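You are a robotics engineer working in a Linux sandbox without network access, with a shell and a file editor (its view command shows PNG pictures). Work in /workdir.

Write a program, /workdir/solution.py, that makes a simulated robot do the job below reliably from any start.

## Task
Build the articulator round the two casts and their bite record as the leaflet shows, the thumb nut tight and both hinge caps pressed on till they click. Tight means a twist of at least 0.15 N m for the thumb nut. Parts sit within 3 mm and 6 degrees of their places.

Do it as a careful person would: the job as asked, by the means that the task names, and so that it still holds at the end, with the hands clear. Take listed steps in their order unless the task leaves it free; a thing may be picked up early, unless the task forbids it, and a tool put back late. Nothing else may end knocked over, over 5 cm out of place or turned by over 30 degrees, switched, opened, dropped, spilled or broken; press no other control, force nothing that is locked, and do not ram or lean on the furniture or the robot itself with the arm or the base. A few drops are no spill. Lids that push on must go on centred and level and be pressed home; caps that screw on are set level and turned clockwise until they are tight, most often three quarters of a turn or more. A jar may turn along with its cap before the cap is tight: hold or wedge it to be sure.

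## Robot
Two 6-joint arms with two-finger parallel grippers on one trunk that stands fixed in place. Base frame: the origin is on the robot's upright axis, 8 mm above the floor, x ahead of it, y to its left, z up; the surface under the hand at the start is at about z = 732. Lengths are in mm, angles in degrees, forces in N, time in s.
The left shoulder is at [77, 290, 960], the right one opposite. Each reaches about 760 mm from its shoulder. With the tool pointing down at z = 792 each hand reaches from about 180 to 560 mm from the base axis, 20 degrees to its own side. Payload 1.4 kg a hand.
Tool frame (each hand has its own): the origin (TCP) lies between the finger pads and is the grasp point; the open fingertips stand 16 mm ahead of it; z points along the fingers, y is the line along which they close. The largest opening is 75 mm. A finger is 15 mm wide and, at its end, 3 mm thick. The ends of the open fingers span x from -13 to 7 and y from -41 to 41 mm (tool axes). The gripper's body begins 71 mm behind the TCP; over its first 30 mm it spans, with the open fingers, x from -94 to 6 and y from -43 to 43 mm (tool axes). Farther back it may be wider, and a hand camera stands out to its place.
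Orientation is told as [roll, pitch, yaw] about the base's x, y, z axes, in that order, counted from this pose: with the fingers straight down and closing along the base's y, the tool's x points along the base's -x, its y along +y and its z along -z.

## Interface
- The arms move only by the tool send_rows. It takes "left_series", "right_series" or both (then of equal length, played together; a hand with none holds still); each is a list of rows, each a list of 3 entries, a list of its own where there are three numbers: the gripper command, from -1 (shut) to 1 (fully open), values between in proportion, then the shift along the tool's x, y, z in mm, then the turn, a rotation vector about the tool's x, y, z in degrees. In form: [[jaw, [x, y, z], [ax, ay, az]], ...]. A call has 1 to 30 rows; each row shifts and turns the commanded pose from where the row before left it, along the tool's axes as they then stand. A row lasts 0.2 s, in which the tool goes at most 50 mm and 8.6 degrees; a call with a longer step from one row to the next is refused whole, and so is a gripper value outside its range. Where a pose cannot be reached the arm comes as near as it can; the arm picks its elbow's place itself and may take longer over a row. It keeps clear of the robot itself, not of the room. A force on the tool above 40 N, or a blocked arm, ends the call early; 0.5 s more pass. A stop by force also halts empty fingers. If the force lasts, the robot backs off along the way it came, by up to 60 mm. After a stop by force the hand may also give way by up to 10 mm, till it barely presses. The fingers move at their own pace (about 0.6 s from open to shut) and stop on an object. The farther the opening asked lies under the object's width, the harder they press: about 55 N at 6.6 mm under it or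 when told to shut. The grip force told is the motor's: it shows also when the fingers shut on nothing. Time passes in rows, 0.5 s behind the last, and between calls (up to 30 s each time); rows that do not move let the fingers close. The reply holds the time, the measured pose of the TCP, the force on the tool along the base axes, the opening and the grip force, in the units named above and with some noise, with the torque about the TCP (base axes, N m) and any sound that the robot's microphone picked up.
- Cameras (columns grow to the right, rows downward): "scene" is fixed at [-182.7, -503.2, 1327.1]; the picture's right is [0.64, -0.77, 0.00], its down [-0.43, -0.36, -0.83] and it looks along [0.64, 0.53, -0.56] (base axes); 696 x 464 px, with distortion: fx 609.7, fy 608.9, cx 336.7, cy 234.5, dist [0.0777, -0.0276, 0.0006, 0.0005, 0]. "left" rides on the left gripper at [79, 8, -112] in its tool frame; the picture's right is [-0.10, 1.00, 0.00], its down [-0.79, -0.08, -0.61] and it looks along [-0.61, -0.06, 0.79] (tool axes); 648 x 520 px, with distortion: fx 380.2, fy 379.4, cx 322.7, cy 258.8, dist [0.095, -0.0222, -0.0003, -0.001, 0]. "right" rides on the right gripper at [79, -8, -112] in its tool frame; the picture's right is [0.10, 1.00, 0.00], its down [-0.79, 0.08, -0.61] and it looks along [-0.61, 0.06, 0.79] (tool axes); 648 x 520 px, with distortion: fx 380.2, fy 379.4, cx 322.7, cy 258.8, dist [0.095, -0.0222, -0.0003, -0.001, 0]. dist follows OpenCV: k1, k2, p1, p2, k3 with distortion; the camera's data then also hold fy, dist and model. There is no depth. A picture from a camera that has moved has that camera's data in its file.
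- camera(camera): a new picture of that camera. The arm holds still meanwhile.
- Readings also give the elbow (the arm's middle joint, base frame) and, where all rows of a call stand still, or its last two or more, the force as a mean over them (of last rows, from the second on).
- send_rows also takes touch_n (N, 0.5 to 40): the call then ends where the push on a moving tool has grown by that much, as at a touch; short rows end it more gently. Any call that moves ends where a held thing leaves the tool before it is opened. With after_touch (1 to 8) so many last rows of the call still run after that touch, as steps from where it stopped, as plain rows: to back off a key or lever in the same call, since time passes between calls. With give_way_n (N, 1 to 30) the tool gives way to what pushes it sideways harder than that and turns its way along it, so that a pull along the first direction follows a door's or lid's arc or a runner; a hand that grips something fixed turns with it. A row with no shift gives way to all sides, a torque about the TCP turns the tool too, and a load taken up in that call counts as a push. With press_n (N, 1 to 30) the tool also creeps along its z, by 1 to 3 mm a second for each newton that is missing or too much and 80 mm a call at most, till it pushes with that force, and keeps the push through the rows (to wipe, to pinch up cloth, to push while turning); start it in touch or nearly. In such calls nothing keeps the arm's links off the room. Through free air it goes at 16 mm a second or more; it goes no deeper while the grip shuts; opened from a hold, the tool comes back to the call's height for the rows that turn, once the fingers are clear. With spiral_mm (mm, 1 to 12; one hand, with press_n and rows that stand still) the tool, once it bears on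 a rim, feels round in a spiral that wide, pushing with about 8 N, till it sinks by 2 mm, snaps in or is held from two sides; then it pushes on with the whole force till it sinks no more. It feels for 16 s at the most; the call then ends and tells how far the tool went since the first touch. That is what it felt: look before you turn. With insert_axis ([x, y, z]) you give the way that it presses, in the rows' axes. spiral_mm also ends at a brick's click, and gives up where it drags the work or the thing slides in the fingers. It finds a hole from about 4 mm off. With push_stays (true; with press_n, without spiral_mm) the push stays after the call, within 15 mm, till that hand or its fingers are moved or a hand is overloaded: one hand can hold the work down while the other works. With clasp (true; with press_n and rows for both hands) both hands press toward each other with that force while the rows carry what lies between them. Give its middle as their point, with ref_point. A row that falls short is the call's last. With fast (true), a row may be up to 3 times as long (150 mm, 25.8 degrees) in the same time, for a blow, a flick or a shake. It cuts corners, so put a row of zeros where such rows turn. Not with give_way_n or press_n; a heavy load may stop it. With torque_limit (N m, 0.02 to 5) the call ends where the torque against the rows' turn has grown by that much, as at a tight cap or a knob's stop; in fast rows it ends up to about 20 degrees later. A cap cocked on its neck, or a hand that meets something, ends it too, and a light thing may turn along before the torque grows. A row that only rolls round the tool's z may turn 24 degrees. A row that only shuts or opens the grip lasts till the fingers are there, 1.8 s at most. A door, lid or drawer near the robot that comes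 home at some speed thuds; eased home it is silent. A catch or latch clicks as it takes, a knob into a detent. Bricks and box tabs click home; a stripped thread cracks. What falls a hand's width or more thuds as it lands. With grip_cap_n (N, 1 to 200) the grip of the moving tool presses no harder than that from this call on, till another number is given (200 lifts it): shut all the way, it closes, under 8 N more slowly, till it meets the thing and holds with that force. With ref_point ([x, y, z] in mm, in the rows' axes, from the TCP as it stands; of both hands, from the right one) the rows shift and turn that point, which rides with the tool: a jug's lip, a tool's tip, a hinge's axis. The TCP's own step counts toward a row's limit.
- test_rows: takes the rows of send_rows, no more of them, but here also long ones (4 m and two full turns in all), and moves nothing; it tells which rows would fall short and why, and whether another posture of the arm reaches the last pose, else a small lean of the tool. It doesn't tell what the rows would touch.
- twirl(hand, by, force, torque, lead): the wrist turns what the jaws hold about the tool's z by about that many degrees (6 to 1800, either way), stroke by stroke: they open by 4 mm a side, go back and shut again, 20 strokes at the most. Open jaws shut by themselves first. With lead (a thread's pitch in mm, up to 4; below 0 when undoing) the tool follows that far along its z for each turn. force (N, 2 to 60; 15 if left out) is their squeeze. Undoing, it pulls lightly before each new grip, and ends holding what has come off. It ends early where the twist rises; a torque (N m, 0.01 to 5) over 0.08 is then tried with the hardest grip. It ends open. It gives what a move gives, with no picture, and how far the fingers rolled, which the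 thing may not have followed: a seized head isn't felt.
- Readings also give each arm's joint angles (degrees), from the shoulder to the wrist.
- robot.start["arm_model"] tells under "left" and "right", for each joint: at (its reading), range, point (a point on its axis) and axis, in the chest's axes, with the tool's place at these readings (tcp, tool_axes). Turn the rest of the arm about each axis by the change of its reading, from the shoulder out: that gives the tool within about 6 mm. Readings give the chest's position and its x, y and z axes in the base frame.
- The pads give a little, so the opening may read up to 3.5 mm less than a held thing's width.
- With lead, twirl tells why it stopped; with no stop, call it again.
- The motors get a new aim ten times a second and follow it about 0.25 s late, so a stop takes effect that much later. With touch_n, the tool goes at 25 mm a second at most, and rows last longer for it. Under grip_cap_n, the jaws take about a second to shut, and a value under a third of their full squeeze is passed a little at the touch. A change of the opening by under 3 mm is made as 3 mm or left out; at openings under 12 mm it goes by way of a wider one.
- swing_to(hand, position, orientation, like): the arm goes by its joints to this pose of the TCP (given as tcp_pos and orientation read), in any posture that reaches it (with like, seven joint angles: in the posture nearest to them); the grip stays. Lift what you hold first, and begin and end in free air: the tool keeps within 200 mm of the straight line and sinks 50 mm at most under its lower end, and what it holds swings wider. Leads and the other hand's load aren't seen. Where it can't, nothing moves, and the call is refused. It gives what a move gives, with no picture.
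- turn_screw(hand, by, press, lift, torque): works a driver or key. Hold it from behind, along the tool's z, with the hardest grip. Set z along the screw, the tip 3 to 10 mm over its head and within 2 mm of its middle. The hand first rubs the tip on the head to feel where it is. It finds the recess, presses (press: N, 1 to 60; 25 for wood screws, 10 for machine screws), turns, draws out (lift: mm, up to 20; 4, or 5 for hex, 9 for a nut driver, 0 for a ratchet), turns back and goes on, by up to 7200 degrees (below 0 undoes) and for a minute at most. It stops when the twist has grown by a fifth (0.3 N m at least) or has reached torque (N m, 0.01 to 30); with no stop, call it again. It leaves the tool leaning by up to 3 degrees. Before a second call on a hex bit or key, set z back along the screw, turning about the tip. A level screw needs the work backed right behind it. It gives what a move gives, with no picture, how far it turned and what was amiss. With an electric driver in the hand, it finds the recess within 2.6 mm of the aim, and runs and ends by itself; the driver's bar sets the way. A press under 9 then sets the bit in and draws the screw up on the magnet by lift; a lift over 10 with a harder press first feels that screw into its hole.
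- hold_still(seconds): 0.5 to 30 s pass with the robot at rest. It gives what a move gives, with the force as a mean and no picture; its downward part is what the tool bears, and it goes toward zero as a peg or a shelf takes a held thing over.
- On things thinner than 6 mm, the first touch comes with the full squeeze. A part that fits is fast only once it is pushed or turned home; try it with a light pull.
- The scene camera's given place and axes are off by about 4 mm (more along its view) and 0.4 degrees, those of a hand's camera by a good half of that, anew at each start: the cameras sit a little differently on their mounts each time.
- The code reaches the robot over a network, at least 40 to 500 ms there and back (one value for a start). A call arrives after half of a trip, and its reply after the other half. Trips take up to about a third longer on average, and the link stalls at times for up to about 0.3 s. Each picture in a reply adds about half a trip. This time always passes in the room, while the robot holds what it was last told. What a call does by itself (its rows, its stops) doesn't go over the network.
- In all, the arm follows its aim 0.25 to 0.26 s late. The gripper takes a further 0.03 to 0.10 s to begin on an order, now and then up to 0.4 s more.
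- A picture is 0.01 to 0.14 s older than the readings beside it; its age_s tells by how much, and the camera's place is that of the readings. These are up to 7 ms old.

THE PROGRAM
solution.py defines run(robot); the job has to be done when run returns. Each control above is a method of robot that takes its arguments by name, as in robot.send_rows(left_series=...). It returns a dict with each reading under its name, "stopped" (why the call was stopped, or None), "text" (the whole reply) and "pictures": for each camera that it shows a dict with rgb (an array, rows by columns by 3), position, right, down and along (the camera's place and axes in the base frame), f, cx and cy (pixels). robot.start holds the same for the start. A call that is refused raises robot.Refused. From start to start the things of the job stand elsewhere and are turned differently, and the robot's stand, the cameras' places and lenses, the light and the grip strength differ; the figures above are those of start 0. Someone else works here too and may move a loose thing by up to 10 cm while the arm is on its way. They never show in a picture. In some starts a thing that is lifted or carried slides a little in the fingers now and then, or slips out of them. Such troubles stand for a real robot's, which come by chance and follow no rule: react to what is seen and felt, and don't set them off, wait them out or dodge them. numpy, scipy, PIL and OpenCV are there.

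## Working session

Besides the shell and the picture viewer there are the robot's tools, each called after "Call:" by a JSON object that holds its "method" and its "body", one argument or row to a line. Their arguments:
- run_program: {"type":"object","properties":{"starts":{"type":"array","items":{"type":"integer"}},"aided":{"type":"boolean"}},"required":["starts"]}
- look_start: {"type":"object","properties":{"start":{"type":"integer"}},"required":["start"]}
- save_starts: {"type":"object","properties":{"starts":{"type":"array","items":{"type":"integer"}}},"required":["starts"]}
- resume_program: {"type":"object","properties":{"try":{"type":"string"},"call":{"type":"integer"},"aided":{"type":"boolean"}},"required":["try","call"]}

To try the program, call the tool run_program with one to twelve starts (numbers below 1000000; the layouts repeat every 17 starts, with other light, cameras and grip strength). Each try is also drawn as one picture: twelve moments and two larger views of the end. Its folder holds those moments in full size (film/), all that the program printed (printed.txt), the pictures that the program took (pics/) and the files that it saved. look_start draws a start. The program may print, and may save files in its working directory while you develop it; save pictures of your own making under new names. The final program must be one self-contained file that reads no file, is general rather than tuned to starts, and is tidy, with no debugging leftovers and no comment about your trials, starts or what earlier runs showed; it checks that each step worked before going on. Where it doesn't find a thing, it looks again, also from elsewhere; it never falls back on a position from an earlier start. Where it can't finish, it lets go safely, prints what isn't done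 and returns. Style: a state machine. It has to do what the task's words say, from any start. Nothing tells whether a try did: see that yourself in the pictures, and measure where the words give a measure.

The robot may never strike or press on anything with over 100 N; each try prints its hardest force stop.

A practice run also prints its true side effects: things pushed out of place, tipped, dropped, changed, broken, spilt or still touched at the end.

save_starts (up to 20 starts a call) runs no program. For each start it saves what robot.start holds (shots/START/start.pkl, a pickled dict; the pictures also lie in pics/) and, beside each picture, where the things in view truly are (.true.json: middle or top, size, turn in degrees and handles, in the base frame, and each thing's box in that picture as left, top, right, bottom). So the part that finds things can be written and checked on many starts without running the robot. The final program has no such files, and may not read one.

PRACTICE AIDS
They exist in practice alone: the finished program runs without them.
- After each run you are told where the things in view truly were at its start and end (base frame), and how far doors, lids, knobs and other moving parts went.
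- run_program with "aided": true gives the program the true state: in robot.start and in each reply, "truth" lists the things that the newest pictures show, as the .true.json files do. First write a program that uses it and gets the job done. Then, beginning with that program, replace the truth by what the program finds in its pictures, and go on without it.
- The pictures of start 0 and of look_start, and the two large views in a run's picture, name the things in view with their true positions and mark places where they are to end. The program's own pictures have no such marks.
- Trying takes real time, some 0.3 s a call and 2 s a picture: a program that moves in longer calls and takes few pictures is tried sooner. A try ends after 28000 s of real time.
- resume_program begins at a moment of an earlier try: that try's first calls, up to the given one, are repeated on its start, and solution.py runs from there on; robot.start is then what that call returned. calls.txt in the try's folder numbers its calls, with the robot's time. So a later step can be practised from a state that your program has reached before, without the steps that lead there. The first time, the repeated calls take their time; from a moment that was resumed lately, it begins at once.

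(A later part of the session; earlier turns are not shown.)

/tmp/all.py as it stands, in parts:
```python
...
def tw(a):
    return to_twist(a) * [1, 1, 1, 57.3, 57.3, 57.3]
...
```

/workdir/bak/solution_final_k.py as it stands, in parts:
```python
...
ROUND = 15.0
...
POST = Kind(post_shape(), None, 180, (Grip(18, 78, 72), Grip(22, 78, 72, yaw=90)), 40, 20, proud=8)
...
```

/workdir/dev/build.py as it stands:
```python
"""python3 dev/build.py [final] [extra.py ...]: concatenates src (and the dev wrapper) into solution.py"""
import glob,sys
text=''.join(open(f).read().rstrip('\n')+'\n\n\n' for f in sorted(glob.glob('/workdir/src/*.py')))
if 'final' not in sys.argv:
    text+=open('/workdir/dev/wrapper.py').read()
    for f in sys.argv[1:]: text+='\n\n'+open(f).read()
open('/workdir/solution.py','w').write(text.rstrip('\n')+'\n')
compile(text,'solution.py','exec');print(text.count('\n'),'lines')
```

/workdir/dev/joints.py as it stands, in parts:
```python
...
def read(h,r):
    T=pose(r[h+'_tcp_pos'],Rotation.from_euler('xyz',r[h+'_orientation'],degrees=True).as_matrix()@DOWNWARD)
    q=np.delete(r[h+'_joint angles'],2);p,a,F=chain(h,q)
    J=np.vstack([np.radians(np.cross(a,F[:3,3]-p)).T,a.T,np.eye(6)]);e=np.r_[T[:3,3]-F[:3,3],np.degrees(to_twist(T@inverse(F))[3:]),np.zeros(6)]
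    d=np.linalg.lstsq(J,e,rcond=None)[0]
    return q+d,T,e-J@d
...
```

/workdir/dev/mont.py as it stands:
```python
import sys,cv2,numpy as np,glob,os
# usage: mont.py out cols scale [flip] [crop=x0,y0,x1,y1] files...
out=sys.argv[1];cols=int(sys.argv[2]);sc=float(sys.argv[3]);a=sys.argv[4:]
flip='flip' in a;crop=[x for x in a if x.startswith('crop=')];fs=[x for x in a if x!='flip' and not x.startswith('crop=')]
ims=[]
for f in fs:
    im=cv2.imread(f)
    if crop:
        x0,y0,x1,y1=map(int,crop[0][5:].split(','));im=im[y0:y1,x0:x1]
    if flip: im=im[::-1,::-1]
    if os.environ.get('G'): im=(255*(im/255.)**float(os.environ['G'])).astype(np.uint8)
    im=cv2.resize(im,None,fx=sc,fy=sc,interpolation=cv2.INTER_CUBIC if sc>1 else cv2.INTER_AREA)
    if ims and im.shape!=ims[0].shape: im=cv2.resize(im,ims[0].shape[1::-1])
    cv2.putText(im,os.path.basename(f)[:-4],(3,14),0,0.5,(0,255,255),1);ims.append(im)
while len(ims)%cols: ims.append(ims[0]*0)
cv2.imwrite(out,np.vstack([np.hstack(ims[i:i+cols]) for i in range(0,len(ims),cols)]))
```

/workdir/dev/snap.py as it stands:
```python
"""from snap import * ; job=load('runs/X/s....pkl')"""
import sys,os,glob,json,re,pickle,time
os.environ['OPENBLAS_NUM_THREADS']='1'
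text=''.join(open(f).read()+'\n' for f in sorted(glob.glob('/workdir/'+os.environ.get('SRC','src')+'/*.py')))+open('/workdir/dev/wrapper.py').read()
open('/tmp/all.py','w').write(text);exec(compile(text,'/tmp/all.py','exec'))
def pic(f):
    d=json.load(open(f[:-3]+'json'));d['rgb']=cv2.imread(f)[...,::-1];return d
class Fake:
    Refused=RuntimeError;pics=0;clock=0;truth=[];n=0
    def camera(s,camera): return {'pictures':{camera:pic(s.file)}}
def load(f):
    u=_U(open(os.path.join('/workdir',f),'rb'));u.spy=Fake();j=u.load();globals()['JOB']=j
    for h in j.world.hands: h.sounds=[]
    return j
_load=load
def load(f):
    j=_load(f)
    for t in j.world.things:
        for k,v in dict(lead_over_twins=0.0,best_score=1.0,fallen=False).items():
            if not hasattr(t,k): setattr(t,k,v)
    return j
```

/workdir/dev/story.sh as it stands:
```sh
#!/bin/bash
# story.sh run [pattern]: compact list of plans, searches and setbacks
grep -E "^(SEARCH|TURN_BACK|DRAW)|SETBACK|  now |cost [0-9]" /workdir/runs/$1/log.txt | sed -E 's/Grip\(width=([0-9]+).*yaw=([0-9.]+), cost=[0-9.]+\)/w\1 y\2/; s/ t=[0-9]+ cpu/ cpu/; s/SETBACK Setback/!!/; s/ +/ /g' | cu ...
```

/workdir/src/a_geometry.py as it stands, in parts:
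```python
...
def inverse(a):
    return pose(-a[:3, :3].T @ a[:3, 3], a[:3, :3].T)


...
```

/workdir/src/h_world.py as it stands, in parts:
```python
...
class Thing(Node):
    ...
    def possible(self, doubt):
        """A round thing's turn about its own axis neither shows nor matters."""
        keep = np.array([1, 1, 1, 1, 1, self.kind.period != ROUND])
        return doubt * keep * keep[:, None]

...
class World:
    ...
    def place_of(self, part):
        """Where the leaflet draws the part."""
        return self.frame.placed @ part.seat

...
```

```bash
cd /workdir && cat > /tmp/t.py <<'EOF'
from snap import *
for f in sorted(glob.glob('/workdir/runs/050_start3005/s0*.pkl')):
    n=int(os.path.basename(f)[1:5])
    if n<299 or 'tighten' in f and n not in (454,690): continue
    w=load(f).world;p=w.named['left post']
    print(os.path.basename(f),tw(inverse(w.place_of(p))@p.placed).round(1))
EOF
dev/py /tmp/t.py; cat src/c_parts.py | sed -n 1,211p; python3 dev/mont.py /tmp/m.png 3 0.55 runs/050_start3005/v0326.jpg runs/050_start3005/v0445.jpg runs/050_start3005/v0726.jpg runs/050_start3005/v0754.jpg runs/050_start3005/v0842.jpg runs/050_start3005/v0884.jpg
```

```text
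s0299_lift.pkl [  -0.5 -110.5    0.7    0.1    0.9   -0.7]
s0305_insert.pkl [-4.4  2.7 33.1  0.3  0.6  0.1]
s0326_choose.pkl [-0.8  0.4  0.6  0.2  0.9 -2.1]
s0339_lift.pkl [-0.8  0.4  0.6  0.2  0.9 -2.1]
s0345_insert.pkl [-0.2  0.4  0.2  0.   0.7 -2. ]
s0372_choose.pkl [ 0.1  0.2 -0.1 -0.2  0.4 -2.1]
s0388_lift.pkl [-0.   0.2 -0.2 -0.2  0.3 -2.1]
s0390_lift.pkl [-0.   0.2 -0.2 -0.2  0.2 -2.2]
s0396_insert.pkl [ 0.1  0.1 -0.1 -0.1  0.1 -1.3]
s0415_choose.pkl [ 0.1  0.  -0.1 -0.  -0.1  0. ]
s0425_lift.pkl [ 0.2  0.1  0.   0.  -0.1 -0.1]
s0431_insert.pkl [ 0.4  0.   0.2 -0.1  0.  -0. ]
s0445_choose.pkl [-0.   0.   0.2 -0.   0.6 -0.2]
s0454_tighten.pkl [-0.   0.   0.1 -0.   0.3  0. ]
s0690_tighten.pkl [ 0.  -0.   0.   0.1  0.2 -2.7]
s0702_choose.pkl [-0.1  0.1  0.   0.3  0.2  1.7]
s0717_lift.pkl [-0.1  0.1  0.   0.3  0.1  1.7]
s0723_insert.pkl [-0.1  0.  -0.2  0.1  0.3  0.8]
s0749_choose.pkl [-0.1 -0.   0.1  0.1  0.1 -0.4]
s0766_choose.pkl [ 0.1 -0.1  0.1  0.  -0.   1.3]
s0783_lift.pkl [ 0.3 -0.1  0.2  0.   0.   0.9]
s0789_insert.pkl [ 0.3 -0.2  0.2  0.   0.   0.9]
s0809_choose.pkl [-0.  -0.   0.1  0.  -0.1  0.9]
s0824_choose.pkl [-0.   0.   0.1 -0.1 -0.1  0.9]
s0834_lift.pkl [-0.   0.   0.1 -0.1 -0.1  0.9]
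s0840_insert.pkl [-0.1  0.1  0.1 -0.  -0.   1.9]
s0875_choose.pkl [ 0.  -0.   0.   0.   0.   1.9]
s0875_inspect.pkl [ 0.  -0.   0.   0.   0.   1.9]
# ---------------------------------------------------------------------------
# The gripper
# ---------------------------------------------------------------------------

WIDE_OPEN, HALF_OPEN, SPARE_OPENING = 75.0, 42.0, 16.0
PAD = np.array([0.0, 0.0, 10.0])
FINGER_OUTER = np.array([(6.0, 2.8, 14.3), (6.16, 7.53, -12.72), (6.4, 23.14, -50.6)])
FINGER_INNER = np.array([(5.4, 0.03, 14.46), (-5.13, 0.0, 14.52), (-18.7, 0.08, -0.82), (-45.8, 1.96, -30.6)])
FINGER_SECTIONS = ((15, -5.3, 0, 2.8), (-13, -30, 0.5, 7.5), (-55, -69, 2, 25), (-70, -84, 2, 25))


def finger_outlines(gap):
    shape = Shape(1.5)
    for side in (1, -1):
        outer, inner = ((line + [0, gap / 2, 0]) * [1, side, 1] for line in (FINGER_OUTER, FINGER_INNER))
        toward = unit(np.array([79, -side * gap / 2, -100.0]))
        tip = np.array([outer[0] + [0, 0.6 * side, 0.58], inner[0] + [0, -0.6 * side, 0.58]])
        shape.contour(outer, [0, side, 0], toward).contour(tip, UP, toward, 3).contour(inner, [0, -side, 0], toward)
    return shape


@functools.lru_cache(maxsize=None)
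def gripper_shape(gap):
    shape = Shape()
    for side in (1, -1):
        for pair in zip(FINGER_SECTIONS, FINGER_SECTIONS[1:]):
            shape.solid([(x, side * (gap / 2 + y), z) for z, back, *ys in pair for x in (6.2, back) for y in ys])
    return shape.solid(list(itertools.product((-94, 6), (-50, 50), (-100, -67))))


# ---------------------------------------------------------------------------
# The parts. Each has its origin under its middle, x toward the hinge, z up
# ---------------------------------------------------------------------------

CAST = mirrored([(28.5, 29), (-1.5, 29), (-22.5, 19), (-28.5, 0)])
TEETH_OUTSIDE = mirrored([(18, 26.9), (0, 23.2), (-14, 17.7), (-20.7, 8), (-22.3, 0)])
TEETH_INSIDE = mirrored([(17, 15), (0, 11), (-10, 8), (-15, 4), (-17, 0)])


def frame_shape():
    shape = Shape(3).prism(rectangle(47.6, 84, 74), 3.2, 28, 1.9, foot=0.7)
    shape.prism(rectangle(-30, 48.6, 36), 3.2, 18.3, 1.9, foot=0.7)
    shape.prism(rectangle(-84, -29, 20), 3.2, 18.4, 1.9, foot=0.7)
    shape.hole(rectangle(-12.3, 29.3, 16.45), 18.3, 0.3, 1.6).hole(circle(9.7, -63.1), 18.4, 0.3, 1.7)
    for y in (55.1, -55.1):
        shape.hole(rectangle(57.5, 74.1, 6.5, y), 28, 0.3, 1.5)
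    return shape


def incisal_table_shape():
    shape = Shape(shade=6.9).prism(circle(15), 7, 22, 1).prism(circle(9), 0, 7, top=0, crease=0.5)
    return shape.hole(circle(7.9), 22, 0.3).hole(circle(4.9), 22, 0.3, 3.2)


def plate_shape():
    shape = Shape(2, "blue", 7.9).prism(rectangle(-27, 27, 27), 8, 20, 1.7)
    shape.prism(rectangle(-20, 20, 16), 0, 8, 1, top=0, side=0.3, foot=0.3, crease=1)
    return shape.hole(rectangle(-18.7, 18.7, 14.5), 20, 0.3, 1.8)


def with_teeth(shape, roots, tips):
    for a, b, c, d in zip(TEETH_OUTSIDE, TEETH_OUTSIDE[1:], TEETH_INSIDE, TEETH_INSIDE[1:]):
        shape.solid([(*corner, z) for corner in (a, b, c, d) for z in (roots, tips)])
        a, b = np.r_[a, tips], np.r_[b, tips]
        shape.edge(a, b, np.sign(tips - roots) * UP, np.cross(unit(b - a), UP), 2.6, 0, 0.3)
    return shape


def lower_cast_shape():
    shape = Shape(2, "yellow", 7.9).prism(CAST, 8, 23.4, 0.5, crease=0.5)
    return with_teeth(shape.prism(rectangle(-18, 18, 14), 0, 8, top=0, side=0.3, foot=0.3, crease=1), 23.4, 39.1)


def record_shape():
    outline = mirrored([(24, 31.4), (-0.3, 27.1), (-17, 18.2), (-23.9, 7.3)])
    return Shape(2, "purple").prism(outline, 0, 11, 0.1, crease=0.2)


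def upper_cast_shape():
    shape = with_teeth(Shape(2, "green", 16).prism(CAST, 16.5, 36, 0.5, crease=0.5), 16.5, 0)
    shape.prism(circle(2.95, 0.6, n=16), 46, 59.6, foot=0, top=0.3, side=0.3)
    return shape.prism(circle(3, 19.6, n=16), 41.6, 42.6, foot=0, side=0, top=0.2, crease=1)


def post_shape():
    shape = Shape().prism(rectangle(-11, 11, 9), 20, 96, 1.3, crease=0.5, foot=0.5)
    shape.prism(rectangle(-8, 8, 6), 0, 20, 0.5, top=0, side=0.5, foot=0.3)
    angles = np.linspace(-1.05, 1.05, 8)
    for side in (1, -1):
        shape.prism(side * 9 * np.c_[np.cos(angles), np.sin(angles)], 96, 112, foot=0, top=0.3, side=0.6)
    return shape


def arm_shape():
    shape = Shape().prism(rectangle(-75, 60, 12.9), 0.4, 12, 1.25, foot=0.5, crease=0.25)
    shape.prism(rectangle(59.5, 74.8, 45), 0.2, 11.9, 0.8, foot=0.5, crease=0.25)
    for ends in ((45, 66.5), (-66.5, -45)):
        shape.prism(circle(3.65, n=16), *ends, top=0.3, side=0.3, foot=0.3, crease=0, at=pose((67, 0, 6), rot("x", -90)))
    for radius, x in ((3.8, 29), (3.8, 10), (4.5, -61.3)):
        shape.hole(circle(radius, x, n=16), 12, 1.5)
    return shape


def nut_shape():
    return Shape().prism(circle(12.3), 0, 13.3).hole(circle(11.35), 14.4).hole(circle(3.15, n=16), 14.4, 1)


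def cap_shape():
    return Shape(2, "red").prism(circle(13.9), 0, 14.9, 0.6, crease=0).hole(circle(9.2), 0, 1, 0.1, -UP)


def pin_shape():
    shape = Shape().prism(circle(8.9), 94, 114, 0.8, crease=0)
    return shape.prism(circle(4, n=16), 0, 95, top=0, foot=0, side=0.7)


def leaflet_shape():
    board = pose((-96, 0, 2), rot("y", -60))
    shape = Shape(8).prism(rectangle(0, 297, 210), -3.5, 0, crease=0, at=board)
    lines = [[(x, -201, 0), (x, 201, 0)] for x in (7.5, 93, 180, 266.5)]
    lines += [[(7.5, y, 0), (266.5, y, 0)] for y in (-201, -101, 0, 101, 201)]
    for line in lines:
        shape.contour(apply(board, line), [1, 1, 1], board[:3, 2], 0.5)
    return shape.prism(rectangle(-90, 96, 200), 0, 3, top=0, side=0, foot=0)


@dataclass(frozen=True)
class Grip:
    """The fingers close across the part, turned by yaw, at x, on a band round the height level; their tips go down to low."""
    width: float
    level: float
    low: float
    x: float = 0.0
    yaw: float = 0.0
    cost: float = 0.0

    @property
    def opening(self):
        return min(self.width + SPARE_OPENING, WIDE_OPEN)


def both_ways(*grips):
    return tuple(replace(grip, yaw=grip.yaw + turn) for grip in grips for turn in (0, 180))


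@dataclass(frozen=True, eq=False)
class Kind:
    shape: Shape
    colour: str = None
    period: float = 360.0       # the turn after which it looks the same; ROUND for any turn
    grips: tuple = ()
    squeeze: float = 25.0       # N
    mouth: float = 8.0          # how far above its seat it first meets what takes it
    lead: tuple = (0, 0, 0)     # the point of it that goes in first
    proud: float = 3.5          # how far above its seat it may stand when it is let go
    play: float = 0.6           # how far it tends to lie off the middle of what takes it
    reversible: bool = False    # whether it is the same upside down
    twins: tuple = ()           # other poses in which it looks nearly the same

    def stances(self):
        """The different ways in which it can lie on the bench, upright first."""
        turns = [rot("z", yaw) @ rot("x", flip) for yaw in np.arange(0, 360, self.period)
                 for flip in ((0, 180) if self.reversible else (0,))]
        downs = [-UP]
        for down in self.shape.footings:
            if cdist([turn @ down for turn in turns], downs).min() > 0.15:
                downs.append(down)
        return [self.shape.lying(rot("y", np.degrees(np.arccos(-z))) @ rot("z", -np.degrees(np.arctan2(y, x))))
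                for x, y, z in downs]

    def yaws(self, stance, step):
        return np.arange(0, self.period if abs(stance[2, 2]) > 0.999 else 360, step)


ROUND = 15.0
FRAME = Kind(frame_shape(), "black")
LEAFLET = Kind(leaflet_shape(), twins=(upright(0, 100.5, 0, 0), upright(0, -100.5, 0, 0)))
STAND = Kind(Shape(3, "wood").prism(rectangle(-25, 25, 75), 0.2, 30, 1.5), "wood", 180)
INCISAL_TABLE = Kind(incisal_table_shape(), "ivory", ROUND, (Grip(30, 14.5, 10),), mouth=7)
PLATE = Kind(plate_shape(), "blue", 180, (Grip(54, 14, 10.5), Grip(54, 14, 10.5, yaw=90, cost=0.3)),
             twins=(upright(0, 0, 0, 90),))
LOWER_CAST = Kind(lower_cast_shape(), "yellow", 360, both_ways(Grip(58, 16, 11, x=7), Grip(57, 16, 11, yaw=90, cost=1)), 35)
RECORD = Kind(record_shape(), "purple", 360, both_ways(Grip(48, 5.5, 2.2, yaw=90), Grip(59, 5.5, 2.2, x=8, cost=1)),
              15, 3.5, proud=1.8, play=np.inf, reversible=True)
UPPER_CAST = Kind(upper_cast_shape(), "green", 360, both_ways(Grip(58, 26, 20, x=7), Grip(57, 26, 20, yaw=90, cost=1)),
                  35, 3.5, proud=1.8, play=np.inf)
POST = Kind(post_shape(), None, 180, (Grip(18, 78, 72), Grip(22, 78, 72, yaw=90)), 40, 20, proud=8)
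ARM = Kind(arm_shape(), None, 360, both_ways(Grip(26, 6, 2.5, x=19)), 50, 24, (10, 0, 0), 3.2, reversible=True)
NUT = Kind(nut_shape(), "brass", ROUND, (Grip(24, 7, 3),), 35, 12, proud=8.5, reversible=True)
CAP = Kind(cap_shape(), "red", ROUND, (Grip(27, 7.5, 3.5),), 30, 8, proud=4.2)
PIN = Kind(pin_shape(), None, ROUND, (Grip(18, 104, 97),), 35, 88, proud=5)

# The leaflet's steps: each part's name and kind, its seat on the frame, and what it goes onto.
STEPS = (
    ("incisal table", INCISAL_TABLE, (-62.8, 0, 10.3), "frame"),
    ("mounting plate", PLATE, (8.8, 0, 10), "frame"),
    ("lower cast", LOWER_CAST, (8.5, 0, 22), "mounting plate"),
    ("bite record", RECORD, (6, 0, 58.5), "lower cast"),
    ("upper cast", UPPER_CAST, (8.5, 0, 65.5), "bite record"),
    ("left post", POST, (66, 55, 8), "frame"),
    ("right post", POST, (66, -55, 8), "frame"),
    ("arm", ARM, (-1, 0, 102), "upper cast"),
    ("thumb nut", NUT, (9, 0, 114), "upper cast"),
    ("left cap", CAP, (66, 55, 115.3), "left post"),
    ("right cap", CAP, (66, -55, 115.3), "right post"),
    ("incisal pin", PIN, (-62.3, 0, 26), "arm"),
)
IN_STAND = {"left post": (0, 50, 10), "right post": (0, -50, 10), "incisal pin": (0, 0, 5)}
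```

View /tmp/m.png

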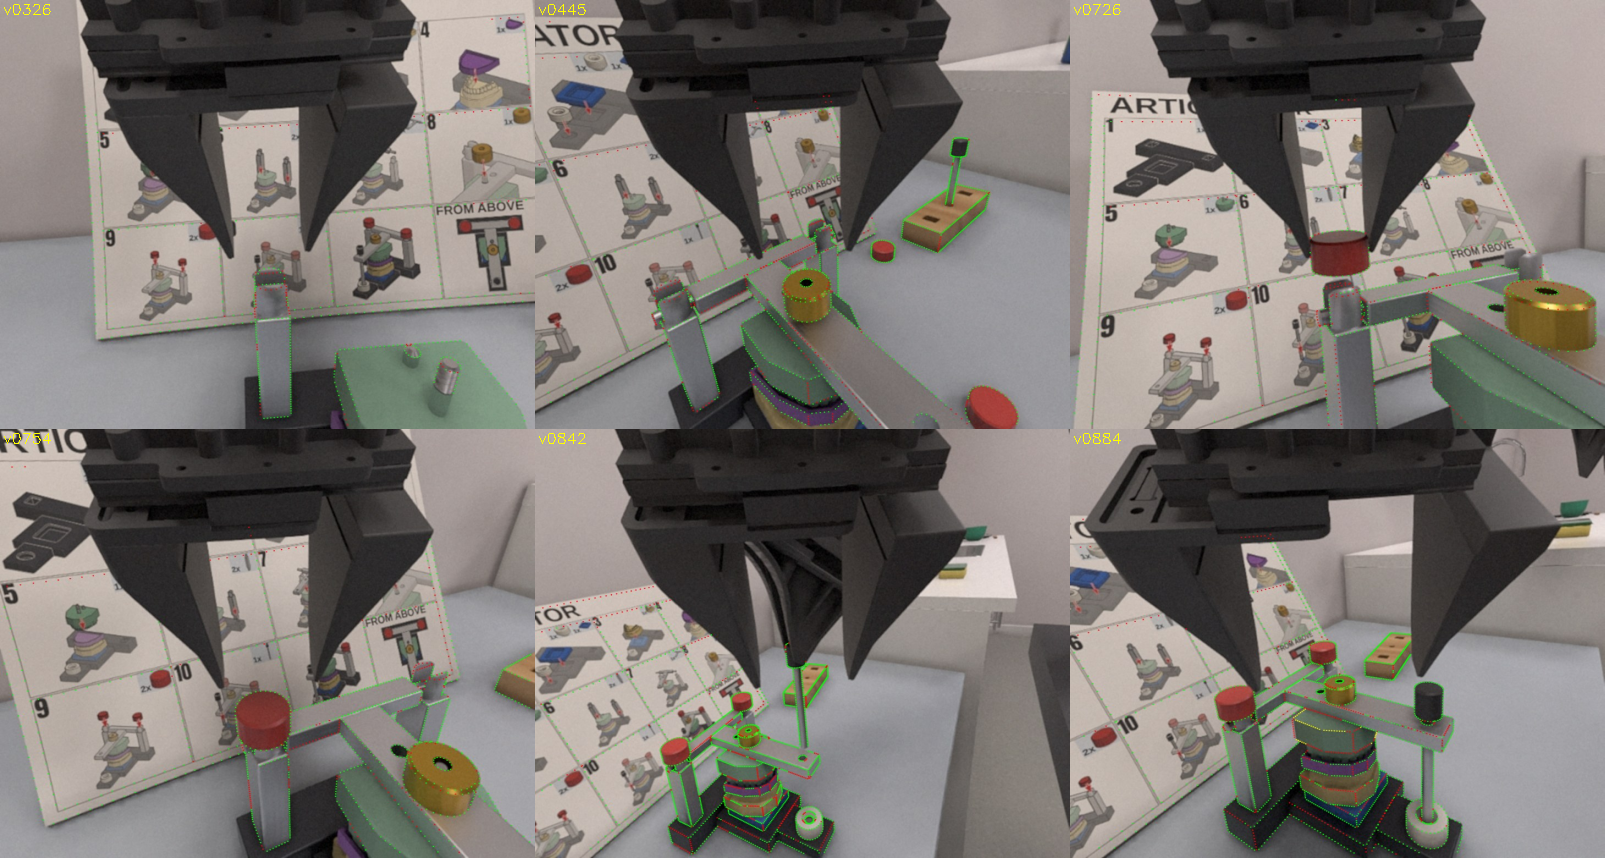

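```bash
cd /workdir && grep -A14 "^INSPECT" runs/050_start3005/log.txt | grep look | cut -c1-260; python3 - <<'EOF'
import cv2,glob
a=cv2.imread('/workdir/runs/050_start3005/v0886.jpg')
f=sorted(glob.glob('/workdir/runs/050_start3005/pics/*.png'))[-1];print(f)
b=cv2.resize(cv2.imread(f)[::-1,::-1],(a.shape[1],a.shape[0]),interpolation=cv2.INTER_CUBIC)
import numpy as np
cv2.imwrite('/tmp/m.png',cv2.resize(np.hstack([a[380:,250:750],b[380:,250:750]]),None,fx=1.5,fy=1.5))
EOF
```

```text
  look #878 p174 r 0.8s ffra 80/39, llea 88/51, itab 99/30, mpla 88/45, lcas 99/56, brec 98/41, ucas 63/60, lpos 89/24, rpos 92/76, aarm 86/64, tnut 93/100, lcap 88/100, rcap 93/75, ipin 94/81
  look #880 p175 r 0.7s ffra 94/54, itab 97/93, mpla 90/55, lcas 96/63, brec 92/51, ucas 57/48, lpos 94/24, rpos 92/77, aarm 90/72, tnut 91/100, lcap 99/100, rcap 97/100, ipin 90/77
  look #884 p176 l 1.2s ffra 80/50, llea 78/37, ssta 98/85, itab 96/93, mpla 92/57, lcas 97/68, brec 92/51, !ucas 35/50, lpos 90/77, aarm 84/75, tnut 89/100, lcap 99/90, rcap 94/100, ipin 93/84
  look #886 p177 l 1.0s ffra 84/64, llea 89/46, ssta 98/61, itab 99/27, mpla 95/44, lcas 88/64, brec 82/44, ucas 92/72, lpos 86/67, rpos 84/74, aarm 87/70, tnut 91/100, lcap 99/65, rcap 99/100, ipin 93/80
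/workdir/runs/050_start3005/pics/950_left.png
```

View /tmp/m.png

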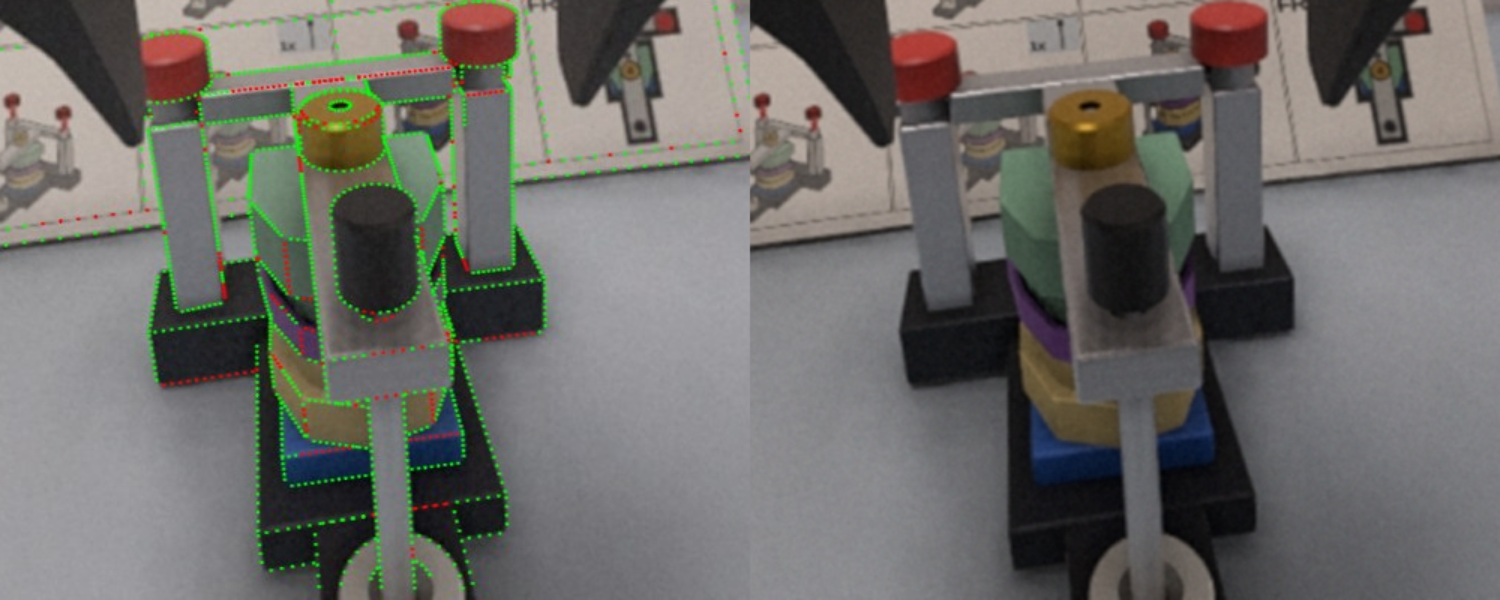

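```bash
cd /workdir && python3 - <<'EOF'
p='/workdir/src/h_world.py';t=open(p).read()
old='''        """A round thing's turn about its own axis neither shows nor matters."""
        keep = np.array([1, 1, 1, 1, 1, self.kind.period != ROUND])
'''
new='''        """A round thing's turn about its own axis neither shows nor matters, and a post cannot turn in its socket."""
        keep = np.array([1, 1, 1, 1, 1, self.kind.period != ROUND and not (self.kind is POST and self.set_on)])
'''
assert t.count(old)==1
open(p,'w').write(t.replace(old,new))
EOF
grep -n "possible(" src/*.py | cut -c1-170; python3 dev/build.py
```

```text
src/h_world.py:40:        super().attach(parent, rest, self.possible(doubt))
src/h_world.py:42:    def possible(self, doubt):
src/h_world.py:54:        return self.possible(PLAY if self.done else about_middle(self.shape, self.rest, NUDGED) if steady else SLID)
src/h_world.py:168:                self.belief.loosen(part, part.possible(share * PLAY), 1.0)
src/h_world.py:248:            slack = thing.possible(in_fingers(thing.rest, SLIDING)) if held else thing.slack
src/h_world.py:295:            prior = carried(doubt, inverse(rest)) + thing.possible(ANYWHERE) + MODEL_ERROR
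src/hh_hunt.py:106:        node = Node(belief, None, placed, part.possible(about_middle(self.shape, placed, doubt)))
src/j_job.py:162:        self.world.belief.loosen(self.part, self.part.possible(in_fingers(self.part.rest, SLIDING / 50)), 1.0)
src/j_job.py:445:        self.world.belief.loosen(part, part.possible(PLAY), 1.0)
src/j_job.py:593:            world.belief.loosen(part, part.possible(SLID), 1.0)
2821 lines
```

Call:
{"method": "run_program", "body": {
  "starts": [3005,2016],
  "aided": true
}}

```text
start 3005: the program ran to its end; ended at 1786 s after 933 calls; force stops 0; side effects: none; picture: runs/051_start3005/film.png
truly, at the start (base frame, mm): incisal table middle [339.0, 265.0, 744.0], turned -87.0 degrees; mounting plate middle [442.0, 340.0, 743.0], turned -111.0 degrees; yellow lower cast middle [337.0, 421.0, 753.0], turned -55.0 degrees; bite record middle [569.0, 382.0, 739.0], turned 108.0 degrees; green upper cast middle [561.0, 232.0, 763.0], turned -88.0 degrees; fork post middle [561.0, -168.0, 800.0], turned -81.0 degrees; fork post middle [576.0, -267.0, 800.0], turned -81.0 degrees; articulator arm middle [406.0, -96.0, 739.0], turned -75.0 degrees; incisal pin middle [570.0, -220.0, 795.0], turned -81.0 degrees; hinge cap middle [570.0, -93.0, 741.0], turned 155.0 degrees; hinge cap middle [570.0, 40.0, 741.0], turned 159.0 degrees; thumb nut middle [452.0, 213.0, 740.0], turned 98.0 degrees; disinfectant spray bottle trigger middle [578.0, -522.0, 1083.0], turned to -0.0 degrees (shut 0.0, open 20.0); disinfectant spray bottle middle [578.0, -553.0, 1016.0], turned -90.0 degrees; model molar middle [367.0, 684.0, 763.0], turned -90.0 degrees; model tongue middle [445.0, 592.0, 754.0], turned -90.0 degrees
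truly, at the end (base frame, mm): incisal table middle [393.0, 97.0, 754.0], turned -111.0 degrees; mounting plate middle [464.0, 97.0, 753.0], turned -91.0 degrees; yellow lower cast middle [463.0, 97.0, 776.0], turned -92.0 degrees; bite record middle [460.0, 97.0, 797.0], turned -92.0 degrees; green upper cast middle [463.0, 98.0, 829.0], turned -93.0 degrees; fork post middle [521.0, 152.0, 798.0], turned -90.0 degrees; fork post middle [521.0, 42.0, 798.0], turned -90.0 degrees; articulator arm middle [454.0, 98.0, 841.0], turned -90.0 degrees; incisal pin middle [393.0, 97.0, 815.0], turned -178.0 degrees; hinge cap middle [521.0, 152.0, 856.0], turned 169.0 degrees; hinge cap middle [521.0, 42.0, 856.0], turned 154.0 degrees; thumb nut middle [464.0, 98.0, 854.0], turned 88.0 degrees; disinfectant spray bottle trigger middle [578.0, -522.0, 1083.0], turned to -0.0 degrees (shut 0.0, open 20.0); disinfectant spray bottle middle [578.0, -553.0, 1016.0], turned -90.0 degrees; model tongue middle [445.0, 592.0, 754.0], turned -90.0 degrees; post stand middle [563.0, -219.0, 748.0], turned -82.0 degrees
truly, parts that move: disinfectant spray bottle trigger turns from 0 (shut) to 20 (open) degrees: -0 at the start, -0 to -0 on the way, -0 at the end
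the thumb nut stands against a twist of 0.60 N m
the left cap has clicked
the right cap has clicked
bring, incisal pin: stopped: stopped in row 13 (right hand): the held thing left the tool; the commanded pose is now the measured one
calls 933 pics 188 clock 1786 cpu 189

start 2016: the program ran to its end; ended at 1886 s after 858 calls; force stops 0; side effects: none; picture: runs/051_start2016/film.png
truly, at the start (base frame, mm): incisal table middle [409.0, 375.0, 754.0], turned 55.0 degrees; mounting plate middle [412.0, 283.0, 753.0], turned -72.0 degrees; yellow lower cast middle [335.0, 398.0, 763.0], turned 14.0 degrees; bite record middle [490.0, 406.0, 749.0], turned -119.0 degrees; green upper cast middle [511.0, 295.0, 774.0], turned -60.0 degrees; fork post middle [619.0, -122.0, 810.0], turned -79.0 degrees; fork post middle [639.0, -220.0, 810.0], turned -79.0 degrees; articulator arm middle [495.0, -87.0, 749.0], turned -85.0 degrees; incisal pin middle [630.0, -172.0, 806.0], turned -79.0 degrees; hinge cap middle [328.0, -54.0, 751.0], turned 97.0 degrees; hinge cap middle [356.0, -5.0, 751.0], turned 156.0 degrees; thumb nut middle [294.0, 259.0, 750.0], turned 48.0 degrees; articulator frame middle [453.0, 136.0, 757.0], turned -89.0 degrees; articulator leaflet middle [704.0, 138.0, 876.0], turned -89.0 degrees; post stand middle [629.0, -171.0, 758.0], turned -79.0 degrees
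truly, at the end (base frame, mm): incisal table middle [391.0, 135.0, 764.0], turned 25.0 degrees; mounting plate middle [462.0, 136.0, 763.0], turned -91.0 degrees; yellow lower cast middle [462.0, 136.0, 786.0], turned -92.0 degrees; bite record middle [459.0, 135.0, 807.0], turned -89.0 degrees; green upper cast middle [461.0, 135.0, 839.0], turned -90.0 degrees; fork post middle [519.0, 191.0, 808.0], turned -89.0 degrees; fork post middle [520.0, 81.0, 808.0], turned -90.0 degrees; articulator arm middle [452.0, 135.0, 851.0], turned -89.0 degrees; incisal pin middle [390.0, 134.0, 826.0], turned -45.0 degrees; hinge cap middle [520.0, 81.0, 866.0], turned 132.0 degrees; hinge cap middle [519.0, 191.0, 866.0], turned -169.0 degrees; thumb nut middle [461.0, 135.0, 864.0], turned 66.0 degrees; disinfectant spray bottle trigger middle [581.0, -483.0, 1094.0], turned to -0.0 degrees (shut 0.0, open 20.0); disinfectant spray bottle middle [581.0, -513.0, 1026.0], turned -89.0 degrees; model tongue middle [441.0, 631.0, 765.0], turned -89.0 degrees; articulator frame middle [453.0, 136.0, 757.0], turned -90.0 degrees
truly, parts that move: disinfectant spray bottle trigger turns from 0 (shut) to 20 (open) degrees: -0 at the start, -0 to -0 on the way, -0 at the end
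approach, left post: it is no longer there
approach, left post: it is no longer there
the thumb nut stands against a twist of 0.46 N m
the left cap has clicked
the right cap has clicked
calls 858 pics 172 clock 1886 cpu 179
```

```bash
cd /workdir && python3 dev/build.py final && for r in 051_start3005 051_start2016; do bash dev/story.sh $r; grep "MISFIT.*post" runs/$r/log.txt; done; awk '/^LOOK_AHEAD left post/{f=1} /^LOOK_AHEAD right post/{f=0} f' runs/051_start2016/log.txt | grep -vE "follow|creep" | cut -c1-200 | head -90
```

```text
2692 lines
 right cap left w27 y0.0 tilt 24 cost 6.4 stopover| incisal table left w30 y0.0 tilt 0 cost 0.0 |      2  mounting plate left w54 y0.0 tilt 0 cost 0.2 | lower cast left w58 y0.0 tilt 12 cost 0.2 | bite record left w48 y270 tilt 0 cost 2.8 | upper cast left w58 y0.0 tilt 24 cost 0.7 | left post right w18 y0.0 tilt 36 cost 6.8 stopover| left post left w18 y0.0 tilt 24 cost 0.9 | right post right w18 y0.0 tilt 36 cost 1.9 | arm left w26 y0.0 tilt 24 cost 2.1 | thumb nut left w24 y0.0 tilt 24 cost 1.3 | left cap left w27 y0.0 tilt 44 cost 1.9 | touch left cost 0.2 lean 22 [0. 0. 0.]| right cap left w27 y0.0 tilt 24 cost 0.5 | touch left cost 0.4 lean 32 [0. 0. 0.]| incisal pin right w18 y0.0 tilt 36 cost 1.1 | !!('stopped: stopped in row 13 (right hand): the held thing left the tool; the commanded |SEARCH incisal pin #793 cpu=152| now True [362.38 -50.59 737.64] tilt 87| incisal pin right w18 y0.0 tilt -90 cost 7.7 stopover| incisal pin left w18 y0.0 tilt -90 cost 7.7 stopover| incisal pin right w18 y0.0 tilt 54 cost 3.4 |
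    MISFIT left post [ 0.3  0.1  0.   0.   0.2 -1. ]
    MISFIT right post [ 0.2 -0.3  0.3  0.   0.2  0.6]
 incisal table left w30 y0.0 tilt 0 cost 0.0 | mounting plate left w54 y0.0 tilt 0 cost 0.1 | lower cast left w58 y0.0 tilt 0 cost 0.7 | bite record left w59 y0.0 tilt 0 cost 1.3 | upper cast left w58 y0.0 tilt 12 cost 0.3 | left post right w18 y0.0 tilt 36 cost 11.1 stopover| left post left w18 y0.0 tilt 12 cost 0.8 | !!('it is no longer there')| left post left w22 y90 tilt 12 cost 1.3 | !!('it is no longer there')| left post left w18 y0.0 tilt 24 cost 1.5 | right post right w18 y0.0 tilt 44 cost 4.8 | arm left w26 y0.0 tilt 44 cost 3.1 | thumb nut left w24 y0.0 tilt 0 cost 1.1 | left cap left w27 y0.0 tilt 12 cost 0.2 | touch left cost 0.2 lean 22 [0. 0. 0.]| right cap left w27 y0.0 tilt 24 cost 0.5 | touch left cost 0.2 lean 22 [0. 0. 0.]| incisal pin right w18 y0.0 tilt 36 cost 1.5 |
    MISFIT left post [-0.1 -0.1  0.   0.   0.1  0.5]
    MISFIT right post [ 0.4 -0.2 -0.   0.2 -0.1  0.4]
LOOK_AHEAD left post #241 t=544 cpu=60
PLAN left post #241 t=544 cpu=61
    left post right Grip(width=18, level=78, low=72, x=0.0, yaw=0.0, cost=0.0) tilt 36 cost 11.1 stopover
APPROACH left post #241 t=544 cpu=61
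    jaws #243 (34.0,) 33.90 0.1 F [-1.2  1.5 -0.3]
  look #247 p60 r 0.9s llea 63/21, ssta 96/22, lpos 63/72, rpos 79/59, ipin 93/72
      surprise left post [-1.43 -0.97 -2.05  0.08  0.31 -0.03]
GRIP left post #247 t=565 cpu=62
  look #249 p61 r 0.6s ssta 96/35, lpos 69/93, rpos 83/60, ipin 89/85
      surprise left post [-0.4   0.79 -0.43  0.07 -0.    0.12]
    jaws #253 (0, 40) 17.60 36.8 F [-1.   0.5  0. ]
LIFT left post #253 t=580 cpu=63
  look #255 p62 r 1.0s llea 71/24, ssta 98/28, lpos 69/87, rpos 79/63, ipin 87/83
      surprise left post [-2.68 -0.22  0.85 -0.14  1.55 -0.07]
      to target [-113.62  201.71   52.64    0.06    0.61  -19.29]
CARRY left post #255 t=584 cpu=64
BRING left post #255 t=584 cpu=64
  look #259 p63 r 1.4s ffra 76/49, llea 83/28, ssta 96/22, itab 97/100, mpla 92/57, lcas 96/82, brec 90/55, ucas 58/74, lpos 79/90, aarm 63/70
      surprise frame [ 0.48  2.88  1.54  0.31  0.03 -0.11]
      surprise left post [ 0.45  0.06  0.38  0.04 -0.42 -0.19]
      to target [ 5.67  2.03 13.93  0.27 -0.95 -0.06]
INSERT left post #259 t=594 cpu=66
  look #261 p64 r 1.3s ffra 70/49, llea 86/27, itab 96/100, mpla 91/57, lcas 94/91, brec 94/55, ucas 59/67, lpos 78/89, aarm 68/66
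      surprise frame [ 0.31 -0.06  0.28  0.01  0.01 -0.12]
      surprise left post [ 0.05  0.02  0.07  0.01 -0.07 -0.04]
      to target [-2.61 -1.63  4.41 -0.41  0.41  0.11]
  look #272 p65 r 1.4s ffra 71/48, llea 90/26, itab 96/100, mpla 90/57, lcas 94/91, brec 96/55, ucas 59/64, lpos 76/88, aarm 67/68
      surprise frame [ 0.4   0.39  0.78  0.07 -0.05 -0.14]
      surprise left post [ 0.    0.03  0.02  0.01 -0.05 -0.03]
      to target [-1.82 -0.69  0.67 -0.23  0.21  0.03]
RELEASE left post #272 t=620 cpu=68
    jaws #273 (34.0,) 33.50 0.1 F [-0.2  0.2 -0.1]
VERIFY left post #274 t=627 cpu=68
  look #275 p66 r 0.8s ffra 80/51, llea 85/50, ssta 96/24, itab 97/100, mpla 94/57, lcas 98/79, brec 86/54, ucas 61/100, lpos 86/63, aarm 66/41
      surprise frame [ 0.07  0.22  0.87  0.13  0.03 -0.1 ]
      surprise left post [-0.14 -0.48  1.59 -0.05 -0.37  0.6 ]
    seat error [ -98.86 -193.51   -6.61   -0.18    0.3  -149.46]
CHOOSE left post #275 t=627 cpu=69
LOOK_AHEAD left post #275 t=627 cpu=69
PLAN left post #275 t=627 cpu=70
    left post left Grip(width=18, level=78, low=72, x=0.0, yaw=0.0, cost=0.0) tilt 12 cost 0.8 
APPROACH left post #275 t=627 cpu=70
    jaws #277 (34.0,) 33.90 0.1 F [ 0.3  0.1 -0.6]
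  look #281 p67 l 0.9s ffra 89/55, llea 87/22, ssta 97/50, itab 97/100, mpla 94/57, lcas 97/69, brec 93/47, ucas 54/63, !lpos 49/100, aarm 68/88
      surprise frame [-0.02 -0.37  0.55 -0.05 -0.   -0.07]
  SETBACK Setback('it is no longer there')
RECOVER left post #281 t=650 cpu=71
LOOK_AGAIN left post #282 t=655 cpu=71
    jaws #283 (75.0,) 74.90 0.0 F [-3.1  2.9 -0.9]
  look #285 p68 l 0.6s ssta 91/69, ucas 86/42, lpos 80/100, rpos 59/52, aarm 59/88, lcap 94/100, rcap 99/100
      surprise left post [ 0.7   1.73  1.92  0.25 -0.35 -1.33]
CHOOSE left post #285 t=662 cpu=72
LOOK_AHEAD left post #285 t=662 cpu=72
PLAN left post #285 t=662 cpu=73
    left post left Grip(width=22, level=78, low=72, x=0.0, yaw=90, cost=0.0) tilt 12 cost 1.3 
APPROACH left post #285 t=662 cpu=73
    jaws #286 (38.0,) 39.80 0.0 F [ 1.1 -0.6  0.8]
  look #290 p69 l 0.7s ssta 93/41, !lpos 44/100, aarm 64/72, lcap 76/61, rcap 95/100
  SETBACK Setback('it is no longer there')
RECOVER left post #290 t=675 cpu=74
LOOK_AGAIN left post #291 t=680 cpu=74
    jaws #292 (75.0,) 74.90 0.1 F [-1.4  0.2 -0.7]
  look #294 p70 l 0.7s ssta 94/68, ucas 88/41, lpos 80/100, rpos 62/48, aarm 59/88, lcap 92/100, rcap 98/100
      surprise left post [-0.5   0.92  1.17  0.15 -0.05  0.41]
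CHOOSE left post #294 t=685 cpu=74
LOOK_AHEAD left post #294 t=685 cpu=74
PLAN left post #294 t=685 cpu=75
    left post left Grip(width=18, level=78, low=72, x=0.0, yaw=0.0, cost=0.0) tilt 24 cost 1.5 
APPROACH left post #294 t=685 cpu=76
    jaws #295 (34.0,) 35.50 0.1 F [ 1.9 -1.6 -0.2]
  look #299 p71 l 0.9s ffra 85/59, llea 89/28, ssta 97/50, itab 98/100, mpla 93/57, lcas 94/75, brec 91/53, ucas 65/90, lpos 63/96, aarm 66/82
      surprise frame [ 0.25  0.59  0.53  0.03 -0.03  0.05]
      surprise left post [-0.43  0.05  0.2   0.15  0.07  0.9 ]
GRIP left post #299 t=703 cpu=76
  look #302 p72 l 1.1s ffra 60/43, ssta 93/37, itab 97/100, mpla 91/57, lcas 96/72, brec 87/44, ucas 64/48, lpos 72/100, aarm 73/93
      surprise frame [ 0.42  0.49  0.39 -0.01 -0.05  0.07]
      surprise left post [-0.88  0.03  0.19  0.09  0.09  0.33]
    jaws #309 (0, 40) 17.60 35.7 F [ 1.2 -1.7  0.5]
LIFT left post #309 t=727 cpu=78
  look #311 p73 l 1.5s ffra 76/47, llea 89/21, ssta 95/40, itab 98/100, mpla 94/57, lcas 97/80, brec 81/55, ucas 60/82, lpos 83/87, aarm 72/91
      surprise frame [ 0.26 -0.    0.29 -0.06 -0.02  0.02]
      surprise left post [-0.36 -0.93  0.97 -0.61  0.79  0.14]
      to target [-101.95 -191.82   15.92    0.46    1.37   30.39]
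CARRY left post #311 t=730 cpu=79
BRING left post #311 t=730 cpu=79
  look #315 p74 l 0.8s llea 91/43, ucas 75/60, lpos 76/89
      surprise left post [-0.03  0.06  0.16  0.05 -0.02 -0.02]
      to target [-1.41  0.04 34.95  0.1   0.13 -0.07]
INSERT left post #315 t=743 cpu=80
  look #317 p75 l 0.9s llea 90/40, ucas 64/58, lpos 74/88
```

```bash
cd /workdir && R=runs/051_start2016; python3 dev/mont.py /tmp/m.png 3 0.6 $R/v0281.jpg $R/v0290.jpg $R/v0299.jpg $R/v0315.jpg $R/v0317.jpg $R/v0247.jpg; awk '/^INSERT left post #315/{f=1} /^LOOK_AHEAD right post/{f=0} f' $R/log.txt | grep -vE "follow|surprise" | cut -c1-190 | head -40; awk '$3=="camera"{printf "%s ",$1}' runs/049_start2016/calls.txt | cut -c1-600
```

```text
INSERT left post #315 t=743 cpu=80
  look #317 p75 l 0.9s llea 90/40, ucas 64/58, lpos 74/88
      to target [ 1.83 -0.86 25.43 -0.14 -0.67 -0.1 ]
    creep #318 [-0.5  0.4 -1.9  0.   0.2  0.1] -> [-0.6  0.4 -1.  -0.   0.2  0.1] dq [ 0.12  0.23 -0.16  0.08 -0.   -0.06] F [-1.7  0.5 -0.4]
    creep #319 [-2.   0.8 -5.5  0.1  0.6  0.1] -> [ 0.4  0.1  0.2 -0.1 -0.1  0.1] dq [-0.05  0.72  0.02  0.03 -0.05  0.02] F [-0.1 -0.4  0. ] push 0.0 h 18.78
    creep #320 [ 0.4  0.1 -2.5 -0.1 -0.1  0.1] -> [-1.9  0.7 -2.8  0.   0.3  0.1] dq [-0.01  0.03  0.01 -0.52  0.   -0.03] F [-2.2  0.8 -0.7] push 0.0 h 19.08
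    creep #321 [-1.9  0.7 -2.5  0.   0.3  0.1] -> [ 0.6 -0.4  3.5 -0.3 -0.4  0.1] dq [0.07 0.74 0.04 0.03 0.22 0.03] F [-0.3  0.8 -0.7] push 2.5 h 13.08
    creep #322 [ 0.6 -0.4 -5.  -0.3 -0.4  0.1] -> [-0.5 -0.4 -1.4 -0.2  0.   0. ] dq [-0.01 -0.03  1.01 -1.51  0.06 -0.03] F [ 0.3 -0.7  0. ] push 0.0 h 9.49
    creep #323 [-0.5 -0.4 -2.5 -0.2  0.   0. ] -> [ 0.2 -0.7 -0.7 -0.3 -0.2  0. ] dq [ 0.05  0.26 -0.04 -0.01  0.02  0.04] F [-0.6  1.2 -0.3] push 0.0 h 7.68
    creep #324 [ 0.2 -0.7 -2.5 -0.3 -0.2  0. ] -> [-0.3 -0.6 -1.5 -0.2 -0.   0. ] dq [-0.04 -0.04  0.34 -0.47 -0.06  0.02] F [ 0.3 -0.3 -0.4] push 0.0 h 6.67
    creep #325 [-0.3 -0.6 -2.5 -0.2 -0.   0. ] -> [-0.1 -0.7  0.3 -0.3 -0.2  0. ] dq [ 0.    0.44 -0.06 -0.2   0.06 -0.04] F [-1.2  0.5  0.5] push 0.0 h 3.87
    creep #326 [-0.1 -0.7 -2.5 -0.3 -0.2  0. ] -> [-0.3 -0.7 -1.1 -0.2 -0.   0. ] dq [-0.03 -0.08  0.41 -0.52 -0.07  0.02] F [ 0.5  0.5 -0.1] push 0.0 h 2.52
    creep #327 [-0.3 -0.7 -2.5 -0.2 -0.   0. ] -> [-0.1 -0.8 -1.1 -0.3 -0.2  0. ] dq [ 0.05  0.28 -0.06 -0.08  0.07 -0.01] F [-0.5  1.5  0.1] push 0.0 h 1.09
    creep #328 [-0.1 -0.8 -2.5 -0.3 -0.2  0. ] -> [-0.5 -0.7 -2.4 -0.3 -0.1  0. ] dq [-0.08 -0.04  0.08 -0.12 -0.09  0.01] F [ 1.1 -0.5  1.6] push 0.0 h 1.03
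    creep #329 [-0.5 -0.7 -2.5 -0.3 -0.1  0. ] -> [-0.3 -0.7 -2.3 -0.3 -0.1  0. ] dq [ 0.03  0.05  0.01  0.   -0.09  0.06] F [ 0.8 -0.5  4.9] push 2.5 h 0.85
    creep #330 [-0.3 -0.7 -2.5 -0.3 -0.1  0. ] -> [ 0.5 -0.9 -1.3 -0.3 -0.2  0. ] dq [ 0.01 -0.08  0.27 -0.19  0.    0.  ] F [0.2 0.8 7.3] push 5.0 h -0.30
    creep #331 [ 0.5 -0.9 -2.5 -0.3 -0.2  0. ] -> [-0.1 -0.8 -2.9 -0.3 -0.1  0. ] dq [-0.01  0.01 -0.11 -0.03  0.1  -0.06] F [-2.8  0.   4.3] push 0.0 h 0.06
    creep #332 [-0.1 -0.8 -2.5 -0.3 -0.1  0. ] -> [-0.1 -0.8 -2.5 -0.3 -0.1  0. ] dq [ 0.04  0.03  0.03  0.01 -0.    0.03] F [-2.3  0.5  4.9] push 2.5 h 0.07
    creep #333 [-0.1 -0.8 -2.5 -0.3 -0.1  0. ] -> [ 0.2 -0.8 -2.4 -0.3 -0.1  0. ] dq [ 0.03  0.02  0.04  0.06 -0.1   0.01] F [-1.9  0.5  6.1] push 5.0 h -0.07
  look #335 p76 l 1.2s ffra 87/23, llea 93/25, lcas 94/20, brec 97/22, ucas 58/63, lpos 64/81
      to target [-0.19 -0.12  0.69  0.23  0.08 -0.2 ]
TRUE_UP left post #335 t=782 cpu=82
RELEASE left post #335 t=782 cpu=82
    jaws #336 (34.0,) 33.50 0.0 F [-0.8 -0.6 -0.7]
VERIFY left post #337 t=790 cpu=82
  look #338 p77 l 1.0s llea 88/51, ucas 82/56, lpos 65/93
    seat error [-0.18  0.29  0.74  0.1  -0.06  0.14]
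CHOOSE left post #338 t=790 cpu=83
```

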